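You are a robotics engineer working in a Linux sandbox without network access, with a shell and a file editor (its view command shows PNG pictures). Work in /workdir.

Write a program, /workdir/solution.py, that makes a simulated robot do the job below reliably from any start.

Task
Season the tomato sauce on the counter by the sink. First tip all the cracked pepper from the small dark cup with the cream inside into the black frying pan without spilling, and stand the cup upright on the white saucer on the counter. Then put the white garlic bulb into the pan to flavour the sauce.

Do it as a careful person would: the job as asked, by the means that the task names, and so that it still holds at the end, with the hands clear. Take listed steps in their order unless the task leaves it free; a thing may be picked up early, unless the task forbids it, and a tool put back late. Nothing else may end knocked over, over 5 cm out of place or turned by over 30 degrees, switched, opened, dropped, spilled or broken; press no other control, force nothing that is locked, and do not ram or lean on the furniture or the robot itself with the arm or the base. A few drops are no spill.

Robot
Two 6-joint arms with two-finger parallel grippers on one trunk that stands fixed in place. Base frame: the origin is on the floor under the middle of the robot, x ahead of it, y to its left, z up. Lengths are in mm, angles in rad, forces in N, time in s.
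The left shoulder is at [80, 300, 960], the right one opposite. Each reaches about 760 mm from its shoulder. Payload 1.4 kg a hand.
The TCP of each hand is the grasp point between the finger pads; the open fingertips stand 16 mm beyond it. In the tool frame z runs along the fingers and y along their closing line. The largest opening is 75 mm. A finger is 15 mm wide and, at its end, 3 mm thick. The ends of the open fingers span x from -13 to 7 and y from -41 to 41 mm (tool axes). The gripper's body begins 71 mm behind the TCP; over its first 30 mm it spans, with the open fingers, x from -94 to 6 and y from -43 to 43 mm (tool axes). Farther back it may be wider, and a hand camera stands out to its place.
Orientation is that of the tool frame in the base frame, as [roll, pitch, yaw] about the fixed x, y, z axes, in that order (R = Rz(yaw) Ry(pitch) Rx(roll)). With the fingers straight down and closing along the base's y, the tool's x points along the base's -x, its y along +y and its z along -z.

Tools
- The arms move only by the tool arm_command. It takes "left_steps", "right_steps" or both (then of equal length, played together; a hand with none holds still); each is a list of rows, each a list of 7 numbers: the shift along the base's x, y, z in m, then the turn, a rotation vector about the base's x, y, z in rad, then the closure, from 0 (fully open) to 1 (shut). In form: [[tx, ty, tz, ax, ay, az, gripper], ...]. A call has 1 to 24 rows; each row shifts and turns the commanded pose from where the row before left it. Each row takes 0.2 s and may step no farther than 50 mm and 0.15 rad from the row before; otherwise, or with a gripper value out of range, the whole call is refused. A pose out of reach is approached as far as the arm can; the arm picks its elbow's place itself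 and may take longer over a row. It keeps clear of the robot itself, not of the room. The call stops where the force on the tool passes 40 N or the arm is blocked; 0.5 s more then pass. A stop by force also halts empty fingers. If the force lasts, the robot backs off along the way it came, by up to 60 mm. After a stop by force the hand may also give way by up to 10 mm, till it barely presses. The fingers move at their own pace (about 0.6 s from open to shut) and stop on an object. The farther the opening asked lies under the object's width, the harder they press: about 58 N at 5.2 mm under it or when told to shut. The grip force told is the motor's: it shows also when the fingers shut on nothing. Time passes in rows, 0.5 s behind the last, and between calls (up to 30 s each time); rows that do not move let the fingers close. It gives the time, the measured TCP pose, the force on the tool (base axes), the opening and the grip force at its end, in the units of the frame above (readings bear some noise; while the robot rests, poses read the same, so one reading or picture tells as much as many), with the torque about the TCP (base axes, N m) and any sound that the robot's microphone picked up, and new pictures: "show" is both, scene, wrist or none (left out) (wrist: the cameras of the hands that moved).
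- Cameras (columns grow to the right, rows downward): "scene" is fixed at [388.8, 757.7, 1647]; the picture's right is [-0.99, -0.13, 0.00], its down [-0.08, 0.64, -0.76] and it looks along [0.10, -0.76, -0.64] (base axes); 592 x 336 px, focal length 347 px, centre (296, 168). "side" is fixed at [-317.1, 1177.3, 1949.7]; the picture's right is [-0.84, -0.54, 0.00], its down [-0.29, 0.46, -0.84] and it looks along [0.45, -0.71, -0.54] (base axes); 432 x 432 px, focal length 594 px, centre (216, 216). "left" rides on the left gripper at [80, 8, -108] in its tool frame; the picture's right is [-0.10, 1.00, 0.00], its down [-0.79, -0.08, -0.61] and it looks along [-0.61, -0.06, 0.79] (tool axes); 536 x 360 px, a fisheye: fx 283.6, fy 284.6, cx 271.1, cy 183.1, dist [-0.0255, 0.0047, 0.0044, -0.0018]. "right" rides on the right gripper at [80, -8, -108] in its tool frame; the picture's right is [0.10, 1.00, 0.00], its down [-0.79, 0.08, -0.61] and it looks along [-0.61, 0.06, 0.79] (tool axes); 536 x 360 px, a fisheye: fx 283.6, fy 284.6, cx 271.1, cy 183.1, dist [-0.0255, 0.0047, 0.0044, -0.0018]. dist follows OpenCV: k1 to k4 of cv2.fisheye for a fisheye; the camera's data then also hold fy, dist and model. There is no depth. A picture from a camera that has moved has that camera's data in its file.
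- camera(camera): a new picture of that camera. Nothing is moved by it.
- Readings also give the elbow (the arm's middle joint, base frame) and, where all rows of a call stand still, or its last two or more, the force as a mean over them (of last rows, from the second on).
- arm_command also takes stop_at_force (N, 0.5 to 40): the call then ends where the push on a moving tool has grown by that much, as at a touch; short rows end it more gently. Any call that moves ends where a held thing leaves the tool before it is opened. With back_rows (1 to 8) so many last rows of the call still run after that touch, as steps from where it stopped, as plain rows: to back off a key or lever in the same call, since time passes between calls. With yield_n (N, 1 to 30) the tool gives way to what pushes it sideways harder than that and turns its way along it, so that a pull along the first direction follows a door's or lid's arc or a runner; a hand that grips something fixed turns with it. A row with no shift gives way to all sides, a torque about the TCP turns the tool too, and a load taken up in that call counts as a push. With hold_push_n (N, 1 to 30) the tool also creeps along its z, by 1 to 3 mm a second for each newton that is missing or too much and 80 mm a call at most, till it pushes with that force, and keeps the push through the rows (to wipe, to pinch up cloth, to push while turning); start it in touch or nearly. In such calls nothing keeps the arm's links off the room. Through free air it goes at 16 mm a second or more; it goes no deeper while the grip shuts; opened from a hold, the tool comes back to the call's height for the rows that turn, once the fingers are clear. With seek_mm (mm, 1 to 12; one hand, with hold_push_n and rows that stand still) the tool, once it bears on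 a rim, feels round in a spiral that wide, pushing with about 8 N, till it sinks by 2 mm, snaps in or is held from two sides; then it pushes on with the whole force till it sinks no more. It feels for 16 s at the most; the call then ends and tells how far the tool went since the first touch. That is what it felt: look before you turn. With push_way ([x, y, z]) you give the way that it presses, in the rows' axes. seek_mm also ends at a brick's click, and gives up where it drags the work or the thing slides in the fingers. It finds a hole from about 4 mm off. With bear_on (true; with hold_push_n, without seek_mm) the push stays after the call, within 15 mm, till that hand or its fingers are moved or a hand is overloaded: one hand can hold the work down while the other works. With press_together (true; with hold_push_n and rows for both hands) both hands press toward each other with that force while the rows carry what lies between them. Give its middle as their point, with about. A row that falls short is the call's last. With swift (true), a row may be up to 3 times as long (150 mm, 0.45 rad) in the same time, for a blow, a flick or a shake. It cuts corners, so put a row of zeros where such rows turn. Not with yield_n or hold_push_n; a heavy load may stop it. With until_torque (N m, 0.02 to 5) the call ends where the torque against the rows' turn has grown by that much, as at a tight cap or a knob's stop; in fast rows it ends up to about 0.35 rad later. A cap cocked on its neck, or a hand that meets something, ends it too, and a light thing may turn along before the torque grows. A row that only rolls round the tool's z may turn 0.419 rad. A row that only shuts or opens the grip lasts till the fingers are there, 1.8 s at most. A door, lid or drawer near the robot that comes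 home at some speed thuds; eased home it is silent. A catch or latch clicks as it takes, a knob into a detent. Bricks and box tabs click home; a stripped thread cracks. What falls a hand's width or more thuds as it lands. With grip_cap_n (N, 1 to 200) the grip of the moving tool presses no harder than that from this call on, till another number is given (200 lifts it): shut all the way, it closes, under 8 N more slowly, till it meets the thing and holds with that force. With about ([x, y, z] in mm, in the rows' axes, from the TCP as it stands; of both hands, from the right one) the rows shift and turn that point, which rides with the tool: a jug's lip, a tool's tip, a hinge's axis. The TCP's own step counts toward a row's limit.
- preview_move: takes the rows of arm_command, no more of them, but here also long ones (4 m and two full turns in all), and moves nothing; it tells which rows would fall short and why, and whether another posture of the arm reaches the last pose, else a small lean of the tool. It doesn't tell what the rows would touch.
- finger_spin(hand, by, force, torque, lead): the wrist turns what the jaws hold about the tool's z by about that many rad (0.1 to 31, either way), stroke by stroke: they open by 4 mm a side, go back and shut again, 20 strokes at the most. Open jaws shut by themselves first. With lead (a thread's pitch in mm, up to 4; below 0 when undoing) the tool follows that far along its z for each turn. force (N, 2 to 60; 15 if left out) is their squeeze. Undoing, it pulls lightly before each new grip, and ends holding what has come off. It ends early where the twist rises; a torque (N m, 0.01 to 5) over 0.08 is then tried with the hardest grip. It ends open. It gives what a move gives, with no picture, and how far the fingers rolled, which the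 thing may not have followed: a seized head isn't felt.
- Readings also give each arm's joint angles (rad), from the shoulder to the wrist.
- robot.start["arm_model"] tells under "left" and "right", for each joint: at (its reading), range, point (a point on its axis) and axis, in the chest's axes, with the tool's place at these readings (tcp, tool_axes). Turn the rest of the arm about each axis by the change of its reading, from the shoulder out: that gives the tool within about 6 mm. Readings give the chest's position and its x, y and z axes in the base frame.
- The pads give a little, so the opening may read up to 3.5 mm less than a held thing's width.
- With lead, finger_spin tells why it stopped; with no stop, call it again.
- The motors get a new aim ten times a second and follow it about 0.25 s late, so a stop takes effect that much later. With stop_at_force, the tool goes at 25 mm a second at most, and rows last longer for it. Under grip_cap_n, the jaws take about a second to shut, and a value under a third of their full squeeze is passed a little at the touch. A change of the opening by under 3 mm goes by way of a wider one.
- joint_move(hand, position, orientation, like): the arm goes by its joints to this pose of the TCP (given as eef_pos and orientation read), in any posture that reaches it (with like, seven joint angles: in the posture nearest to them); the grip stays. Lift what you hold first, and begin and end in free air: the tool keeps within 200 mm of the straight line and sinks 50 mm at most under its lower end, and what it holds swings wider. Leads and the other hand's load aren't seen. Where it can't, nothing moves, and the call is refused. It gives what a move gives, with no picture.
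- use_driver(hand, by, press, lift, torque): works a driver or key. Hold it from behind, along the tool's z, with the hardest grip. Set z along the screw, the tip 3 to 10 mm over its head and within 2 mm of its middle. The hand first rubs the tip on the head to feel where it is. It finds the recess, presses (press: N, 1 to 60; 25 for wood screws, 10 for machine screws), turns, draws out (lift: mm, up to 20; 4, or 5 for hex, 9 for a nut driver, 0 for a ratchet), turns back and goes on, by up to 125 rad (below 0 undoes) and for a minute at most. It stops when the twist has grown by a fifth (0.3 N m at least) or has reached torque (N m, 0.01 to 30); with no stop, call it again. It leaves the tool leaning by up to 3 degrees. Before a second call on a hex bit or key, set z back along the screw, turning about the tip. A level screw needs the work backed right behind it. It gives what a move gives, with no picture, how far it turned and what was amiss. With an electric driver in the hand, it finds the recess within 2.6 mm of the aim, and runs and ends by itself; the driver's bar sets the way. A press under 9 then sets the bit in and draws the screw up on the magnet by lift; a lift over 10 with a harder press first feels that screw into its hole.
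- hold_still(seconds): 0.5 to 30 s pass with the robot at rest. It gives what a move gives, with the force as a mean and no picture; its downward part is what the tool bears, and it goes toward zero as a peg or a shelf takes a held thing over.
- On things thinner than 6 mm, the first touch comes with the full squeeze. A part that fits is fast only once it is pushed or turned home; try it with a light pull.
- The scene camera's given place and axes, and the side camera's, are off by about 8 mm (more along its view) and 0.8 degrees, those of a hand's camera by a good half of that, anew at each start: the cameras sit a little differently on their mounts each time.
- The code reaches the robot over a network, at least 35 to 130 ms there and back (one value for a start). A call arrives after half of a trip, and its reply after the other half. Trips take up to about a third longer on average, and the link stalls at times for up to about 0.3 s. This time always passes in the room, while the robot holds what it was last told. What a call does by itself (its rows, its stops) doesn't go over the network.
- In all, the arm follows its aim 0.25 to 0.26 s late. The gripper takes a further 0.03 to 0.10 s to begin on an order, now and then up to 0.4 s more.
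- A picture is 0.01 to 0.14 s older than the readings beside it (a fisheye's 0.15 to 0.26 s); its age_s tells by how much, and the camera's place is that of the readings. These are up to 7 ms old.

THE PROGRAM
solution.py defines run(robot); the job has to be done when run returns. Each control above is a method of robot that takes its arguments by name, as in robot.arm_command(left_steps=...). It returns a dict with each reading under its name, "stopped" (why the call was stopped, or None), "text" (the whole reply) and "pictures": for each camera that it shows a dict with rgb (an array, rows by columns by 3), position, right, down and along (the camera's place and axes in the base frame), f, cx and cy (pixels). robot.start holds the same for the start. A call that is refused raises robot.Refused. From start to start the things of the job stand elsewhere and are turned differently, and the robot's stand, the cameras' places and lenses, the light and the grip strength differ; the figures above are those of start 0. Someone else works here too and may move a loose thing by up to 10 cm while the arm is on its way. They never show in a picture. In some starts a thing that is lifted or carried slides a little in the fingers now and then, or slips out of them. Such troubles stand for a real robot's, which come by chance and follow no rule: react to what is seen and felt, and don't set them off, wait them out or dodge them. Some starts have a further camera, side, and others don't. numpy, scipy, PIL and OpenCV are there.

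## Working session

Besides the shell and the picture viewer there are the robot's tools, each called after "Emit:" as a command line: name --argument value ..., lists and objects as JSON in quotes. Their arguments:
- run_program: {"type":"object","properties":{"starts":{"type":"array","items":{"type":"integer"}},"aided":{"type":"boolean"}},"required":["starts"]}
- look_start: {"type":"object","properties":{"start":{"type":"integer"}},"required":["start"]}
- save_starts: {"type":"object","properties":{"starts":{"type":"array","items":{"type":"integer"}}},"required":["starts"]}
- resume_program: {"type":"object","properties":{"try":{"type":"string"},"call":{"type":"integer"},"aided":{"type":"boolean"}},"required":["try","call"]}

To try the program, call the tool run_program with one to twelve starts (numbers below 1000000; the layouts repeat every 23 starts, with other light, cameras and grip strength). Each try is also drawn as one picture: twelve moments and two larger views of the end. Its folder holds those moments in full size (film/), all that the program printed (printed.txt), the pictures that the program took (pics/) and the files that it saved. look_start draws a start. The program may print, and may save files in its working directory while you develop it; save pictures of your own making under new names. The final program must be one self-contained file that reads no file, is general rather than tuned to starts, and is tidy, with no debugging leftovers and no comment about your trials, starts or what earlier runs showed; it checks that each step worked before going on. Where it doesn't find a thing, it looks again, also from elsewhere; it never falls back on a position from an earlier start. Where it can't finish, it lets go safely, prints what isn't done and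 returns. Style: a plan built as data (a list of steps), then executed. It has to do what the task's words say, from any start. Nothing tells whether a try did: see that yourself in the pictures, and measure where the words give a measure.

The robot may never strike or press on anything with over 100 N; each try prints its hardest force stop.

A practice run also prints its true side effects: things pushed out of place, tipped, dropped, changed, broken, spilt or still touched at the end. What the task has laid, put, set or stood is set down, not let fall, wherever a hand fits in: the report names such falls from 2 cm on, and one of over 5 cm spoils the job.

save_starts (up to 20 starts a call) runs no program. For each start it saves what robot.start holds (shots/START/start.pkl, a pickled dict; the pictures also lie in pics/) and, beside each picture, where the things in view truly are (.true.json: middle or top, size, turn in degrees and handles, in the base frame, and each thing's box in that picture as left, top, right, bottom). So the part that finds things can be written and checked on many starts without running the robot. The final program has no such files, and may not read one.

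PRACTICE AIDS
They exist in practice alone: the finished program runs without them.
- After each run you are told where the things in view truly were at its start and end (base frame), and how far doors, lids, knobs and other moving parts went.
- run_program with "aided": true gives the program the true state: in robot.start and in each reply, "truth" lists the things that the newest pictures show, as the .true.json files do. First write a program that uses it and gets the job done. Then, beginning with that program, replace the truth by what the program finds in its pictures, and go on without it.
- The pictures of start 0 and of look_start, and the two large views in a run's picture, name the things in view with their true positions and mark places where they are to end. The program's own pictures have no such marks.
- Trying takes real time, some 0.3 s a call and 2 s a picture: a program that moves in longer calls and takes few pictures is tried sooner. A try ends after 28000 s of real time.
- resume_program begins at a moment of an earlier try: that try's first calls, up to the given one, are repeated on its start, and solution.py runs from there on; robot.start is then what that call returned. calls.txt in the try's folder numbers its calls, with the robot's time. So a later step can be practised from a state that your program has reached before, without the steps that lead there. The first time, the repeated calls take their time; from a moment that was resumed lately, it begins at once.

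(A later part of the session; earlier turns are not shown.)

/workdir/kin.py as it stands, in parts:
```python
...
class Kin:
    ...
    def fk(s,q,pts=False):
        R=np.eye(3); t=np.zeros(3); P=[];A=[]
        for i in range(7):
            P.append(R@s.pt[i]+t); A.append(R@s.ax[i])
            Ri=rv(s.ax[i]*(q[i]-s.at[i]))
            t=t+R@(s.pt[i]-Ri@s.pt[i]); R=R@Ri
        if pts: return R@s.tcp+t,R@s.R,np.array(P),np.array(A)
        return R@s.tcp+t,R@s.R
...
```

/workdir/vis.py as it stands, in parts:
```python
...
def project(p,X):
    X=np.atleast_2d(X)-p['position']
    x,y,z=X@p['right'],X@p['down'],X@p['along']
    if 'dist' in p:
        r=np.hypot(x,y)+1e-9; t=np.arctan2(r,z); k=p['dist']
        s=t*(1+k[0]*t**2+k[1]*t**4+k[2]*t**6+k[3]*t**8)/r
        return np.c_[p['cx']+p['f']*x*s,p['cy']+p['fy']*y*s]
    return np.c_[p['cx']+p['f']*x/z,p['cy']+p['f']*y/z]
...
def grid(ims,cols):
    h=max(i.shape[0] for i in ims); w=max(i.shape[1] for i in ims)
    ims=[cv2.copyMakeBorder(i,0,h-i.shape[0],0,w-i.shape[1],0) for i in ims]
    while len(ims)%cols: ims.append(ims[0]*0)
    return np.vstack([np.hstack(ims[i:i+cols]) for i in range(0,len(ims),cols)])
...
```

View /workdir/v/a.png

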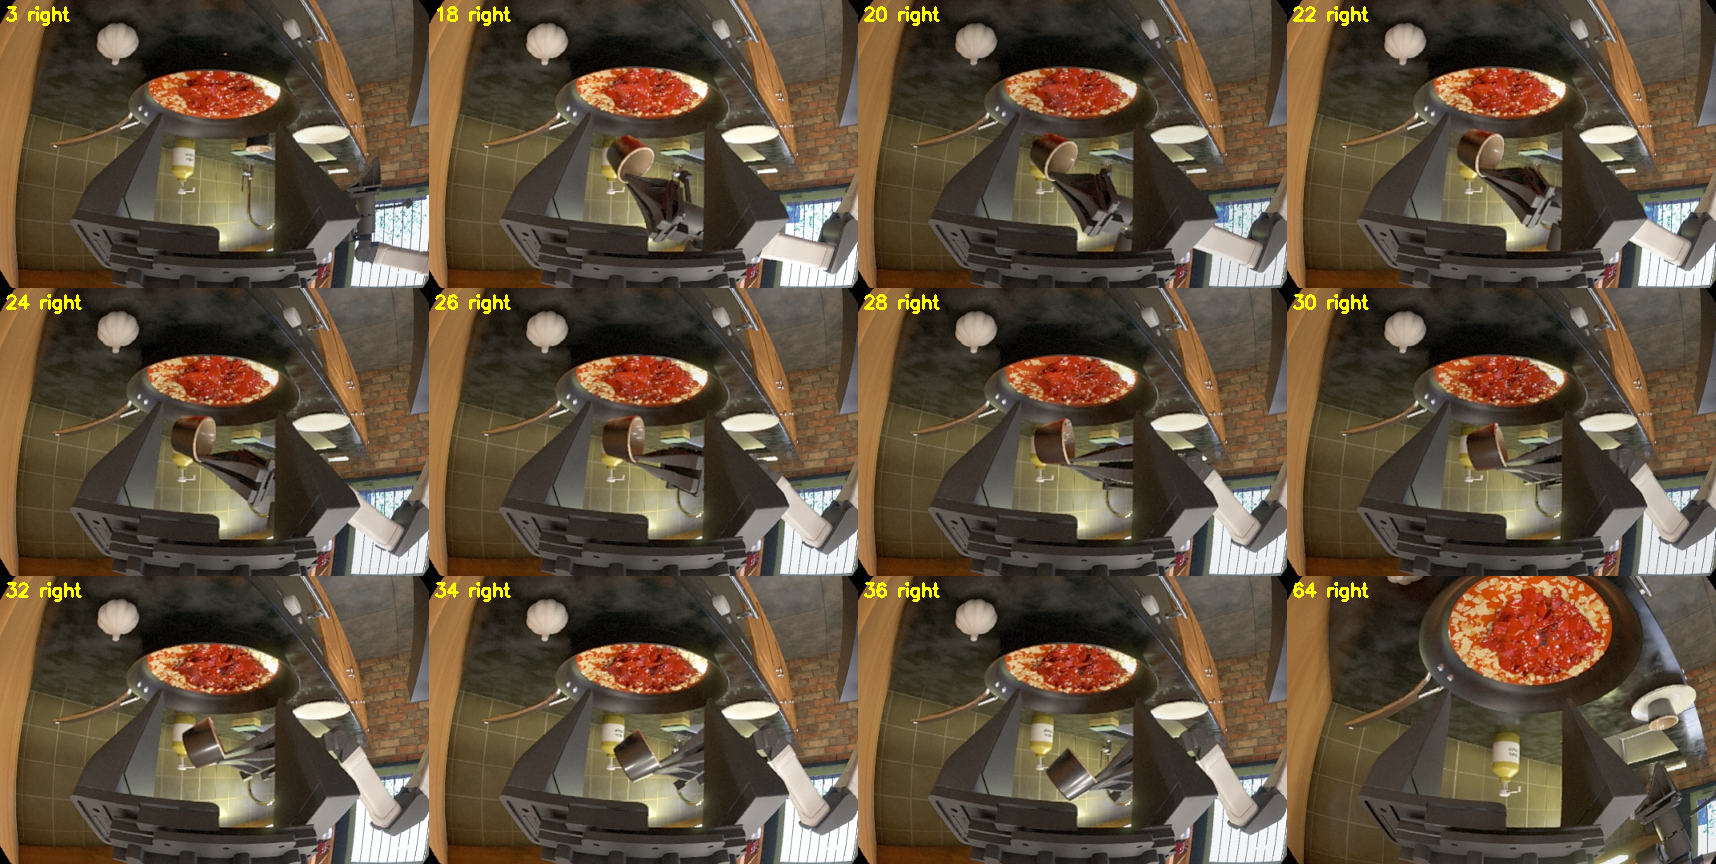

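```bash
cd /workdir; cat > t5.py <<'E'
from vis import *
from kin import *
np.set_printoptions(precision=1,suppress=True,linewidth=170)
ims=[]
for s in (0,23,46):
    log=pickle.load(open(f'runs/005_start{s}/log.pkl','rb')); last=None
    K=Kin(log[0],'left')
    for i,r in enumerate(log):
        T={t['name']:t for t in r['truth']}
        if 'left_eef_pos' not in r: continue
        p,R,P,A=K.fk(r['left_joint angles'],True)
        if 'frying pan' in T and T['frying pan']['centre']!=last: 
            last=T['frying pan']['centre']
            B=np.array([[x,y,z] for x in(-94,6) for y in(-43,43) for z in(-71,-101)])@R.T+p
            print(s,i,'pan',last,'low',B[B[:,2].argmin()],P[5])
        if 'pepper cup' in T and i in (10,11,12,17,25,35,52,53): print('   ',i,R.T@(T['pepper cup']['centre']-p),T['pepper cup']['tilt'], 'world',T['pepper cup']['centre']-(p+R@[14,-33,14]))
    for i,c,z in [(21,'right',0),(24,'right',0),(26,'right',0),(62,'scene',0),(63,'left',0),(64,'right',1)]:
        i+= i==21
        p=log[i]['pictures'][c]; T={t['name']:t for t in log[i]['truth']}
        X=T['pepper cup']['centre'] if not z else [555,-100,885]
        u=project(p,X)[0]; r=int(p['f']*(130 if z else 60)/np.linalg.norm(X-p['position']))
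        im=cv2.getRectSubPix(p['rgb'][...,::-1].copy(),(2*r,2*r),tuple(u)); ims.append(cv2.resize(im,(280,280),interpolation=cv2.INTER_CUBIC))
cv2.imwrite('v/a.png',grid(ims,6))
E
python3 t5.py
```

```text
0 0 pan [655.0, -170.0, 928.0] low [397.5 341.4 957.3] [ 388.3  299.2 1053.1]
    10 [ 11.6 -34.4  11.3] 0 world [-0.5 -1.4  3.6]
    11 [ 14.2 -33.7  13.9] 5 world [-0.4 -0.7 -0.1]
0 12 pan [656.0, -173.0, 928.0] low [ 469.9    9.2 1036.5] [ 505.5   37.6 1170. ]
    12 [ 14.3 -37.6  19.4] 15 world [-1.4 -5.3 -4.5]
    17 [ 10.4 -32.6  17.9] 50 world [ 1.1 -5.   1.6]
    25 [  3.6 -26.8  20. ] 86 world [-5.6 -9.   8.4]
    35 [  7.9 -14.4  21.6] 131 world [-14.5  -7.3  13.3]
    52 [ 13.6 -32.1  15.2] 8 world [ 1.2  0.7 -0.6]
    53 [ 13.9 -32.2  14.5] 8 world [ 0.6  0.7 -0.3]
23 0 pan [655.0, -170.0, 928.0] low [398.7 344.  959.2] [ 388.8  301.6 1054.7]
    10 [ 11.9 -33.5  10.7] 0 world [-0.9 -0.4  3.9]
    11 [ 13.9 -32.1  13.6] 5 world [-0.   0.9  0.3]
23 12 pan [656.0, -175.0, 928.0] low [ 471.5    9.9 1038.5] [ 506.3   39.2 1172. ]
    12 [ 13.2 -37.6  18.5] 15 world [-1.4 -5.5 -3.1]
    17 [  8.8 -33.5  16.8] 49 world [-0.9 -5.3  2.6]
    25 [  3.1 -28.4  18.3] 85 world [-7.2 -7.5  7.1]
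    35 [  5.9 -14.1  20.2] 130 world [-16.4  -6.4  12.3]
    52 [ 13.8 -32.1  14.5] 7 world [ 0.6  0.8 -0.2]
    53 [ 13.2 -32.1  13.7] 7 world [0.5 0.8 0.7]
46 0 pan [655.0, -170.0, 928.0] low [397.5 341.6 957.4] [ 388.3  299.4 1053.2]
    10 [  9.  -32.7   8.5] 4 world [-0.3  0.4  7.4]
    11 [ 10.7 -32.6   9.4] 5 world [-0.5  0.5  5.7]
    12 [  9.9 -36.4  13.2] 12 world [-1.6 -4.1  3.1]
    17 [  4.4 -33.8  11.6] 47 world [-5.5 -3.8  7.4]
    25 [ -0.9 -29.1  14.2] 83 world [-12.2  -5.1   7.9]
    35 [  1.6 -15.6  14.8] 128 world [-19.8  -2.4   7.8]
    52 [  9.2 -33.7  10.4] 7 world [ 1.  -0.9  5.9]
    53 [  8.1 -32.8  11.3] 10 world [ 2.5 -0.2  6. ]
```

View /workdir/v/a.png

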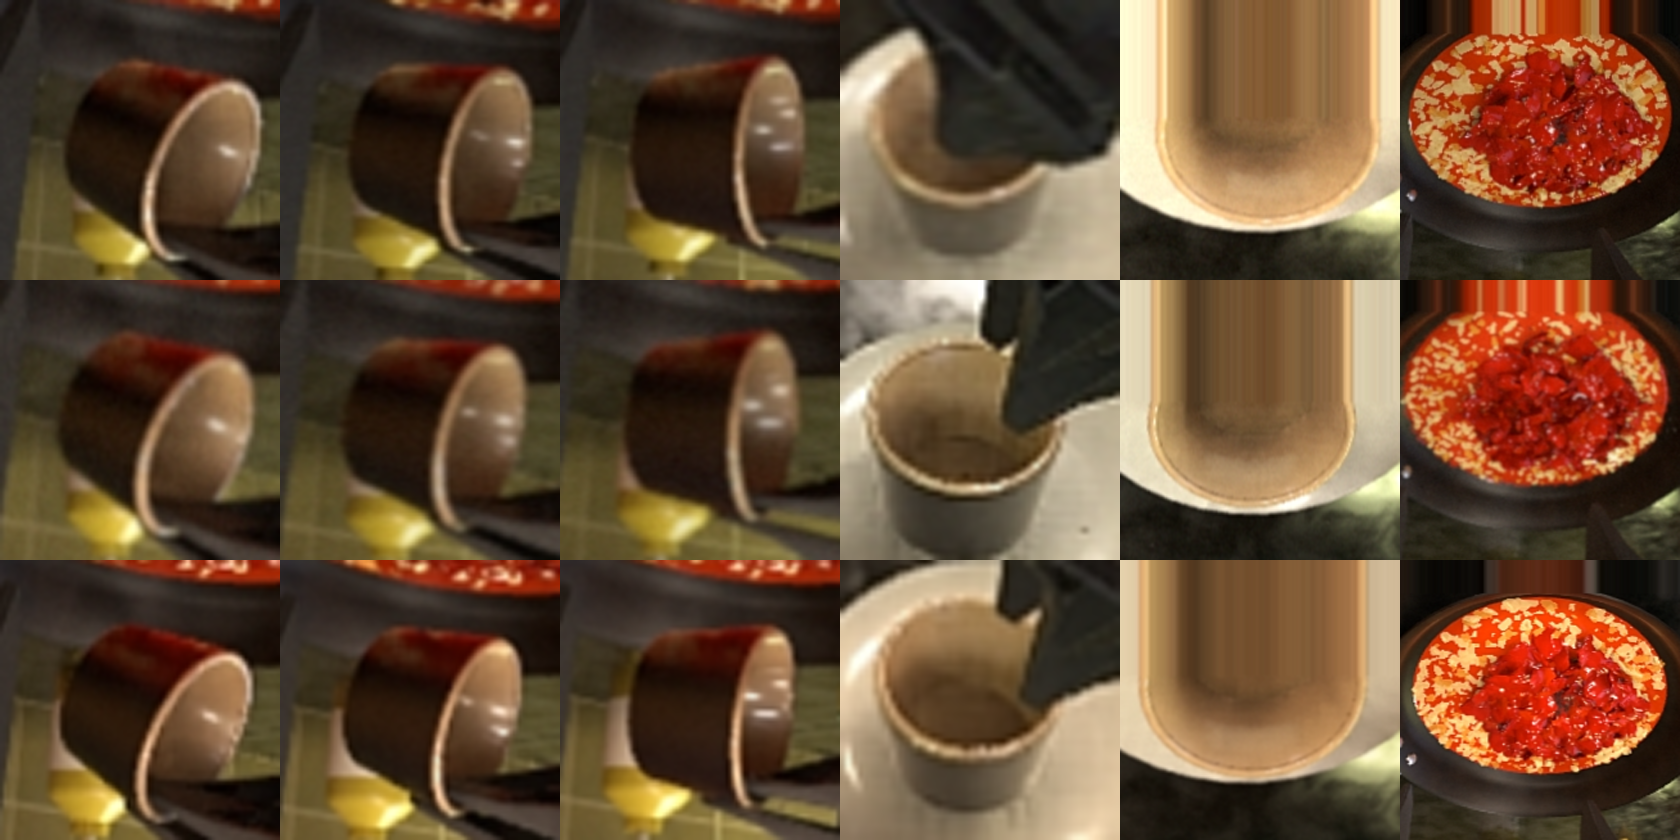

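```bash
cd /workdir; cat >> vis.py <<'E'
def rays(p,uv):
    uv=np.atleast_2d(uv).astype(float); x=(uv[:,0]-p['cx'])/p['f']; y=(uv[:,1]-p['cy'])/p.get('fy',p['f'])
    if 'dist' in p:
        r=np.hypot(x,y)+1e-9; t=r.copy(); k=p['dist']
        for i in range(8): t=r/(1+k[0]*t**2+k[1]*t**4+k[2]*t**6+k[3]*t**8)
        x,y,z=x/r*np.sin(t),y/r*np.sin(t),np.cos(t)
    else: z=np.ones_like(x)
    d=np.outer(x,p['right'])+np.outer(y,p['down'])+np.outer(z,p['along']); return d/np.linalg.norm(d,axis=1)[:,None]
E
cat > t6.py <<'E'
from vis import *
from kin import *
np.set_printoptions(precision=1,suppress=True,linewidth=170)
log=pickle.load(open('runs/004_start0/log.pkl','rb'))
r=log[3]; p=r['pictures']['left']; R=Rot.from_euler('xyz',r['left_orientation']).as_matrix(); c=R.T@(p['position']-r['left_eef_pos']); print(c)
for n,a,b,sg in [('tip-',(235,194),(328,185),-1),('tip+',(428,179),(331,185),1),('corner-',(111,357),(233,368),-1),('corner+',(579,353),(437,370),1),('mid-',(140,308),(247,318),-1),('mid+',(550,305),(420,318),1)]:
    d1=R.T@rays(p,np.array(a)/1.2)[0]; d2=R.T@rays(p,np.array(b)/1.2)[0]
    t=np.linalg.lstsq(np.c_[d1,-d2],[0,sg*37.5,0],rcond=None)[0]; print(n,c+t[0]*d1)
for s in range(0,23):
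    d=pickle.load(open(f'shots/{s}/start.pkl','rb'))
    for h in ('left',):
        p=d['pictures'][h]; R=Rot.from_euler('xyz',d[h+'_orientation']).as_matrix()
        print(s,R.T@(p['position']-d[h+'_eef_pos']),100*R.T@p['along'],p['f'],p['cx'],p['cy'],p['rgb'].shape)
E
python3 t6.py
```

```text
[  79.3    7.2 -107.2]
tip- [ 10.  -36.    4.2]
tip+ [11.  40.2  1.9]
corner- [ 10.5 -58.7 -71.7]
corner+ [ 12.3  61.4 -79.5]
mid- [  5.4 -59.8 -49.7]
mid+ [ 10.4  60.8 -62.5]
0 [  79.     7.1 -106.9] [-60.9  -6.   79.1] 283.6 271.1 183.1 (360, 536, 3)
1 [  78.9    8.5 -107.4] [-60.8  -5.9  79.2] 283.6 271.1 183.1 (360, 536, 3)
2 [  79.5    8.6 -107.3] [-60.9  -5.9  79.1] 283.6 271.1 183.1 (360, 536, 3)
3 [  80.     7.2 -107.4] [-61.   -6.1  79. ] 283.6 271.1 183.1 (360, 536, 3)
4 [  79.2    9.1 -107.3] [-60.9  -5.9  79.1] 283.6 271.1 183.1 (360, 536, 3)
5 [  79.8    6.4 -107.1] [-61.   -5.8  79.1] 283.6 271.1 183.1 (360, 536, 3)
6 [  80.5    7.8 -107.3] [-61.  -6.  79.] 283.6 271.1 183.1 (360, 536, 3)
7 [  80.3    8.8 -107.3] [-60.8  -6.   79.1] 283.6 271.1 183.1 (360, 536, 3)
8 [  80.3    6.8 -107.5] [-61.   -5.9  79. ] 283.6 271.1 183.1 (360, 536, 3)
9 [  79.4    8.5 -107.3] [-60.8  -5.8  79.1] 283.6 271.1 183.1 (360, 536, 3)
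10 [  78.8    8.1 -107.5] [-60.8  -6.1  79.1] 283.6 271.1 183.1 (360, 536, 3)
11 [  80.4    7.3 -107.6] [-60.9  -6.   79.1] 283.6 271.1 183.1 (360, 536, 3)
12 [  79.2    8.7 -107.2] [-60.9  -6.   79.1] 283.6 271.1 183.1 (360, 536, 3)
13 [  79.8    7.1 -107.5] [-60.8  -6.   79.2] 283.6 271.1 183.1 (360, 536, 3)
14 [  79.2    8.2 -107.3] [-61.   -6.2  79. ] 283.6 271.1 183.1 (360, 536, 3)
15 [  79.8    9.  -107.2] [-60.9  -6.1  79.1] 283.6 271.1 183.1 (360, 536, 3)
16 [  80.3    7.  -107.4] [-60.8  -5.8  79.2] 283.6 271.1 183.1 (360, 536, 3)
17 [  79.     8.7 -107.3] [-61.   -5.9  79. ] 283.6 271.1 183.1 (360, 536, 3)
18 [  78.8    7.2 -107. ] [-61.1  -5.9  79. ] 283.6 271.1 183.1 (360, 536, 3)
19 [  80.3    7.2 -107.5] [-60.8  -5.9  79.2] 283.6 271.1 183.1 (360, 536, 3)
20 [  79.1    7.9 -107.3] [-60.9  -5.9  79.1] 283.6 271.1 183.1 (360, 536, 3)
21 [  78.7    8.2 -105.3] [-60.8  -6.   79.2] 283.6 271.1 183.1 (360, 536, 3)
22 [  80.8    7.7 -107. ] [-60.8  -5.7  79.2] 283.6 271.1 183.1 (360, 536, 3)
```

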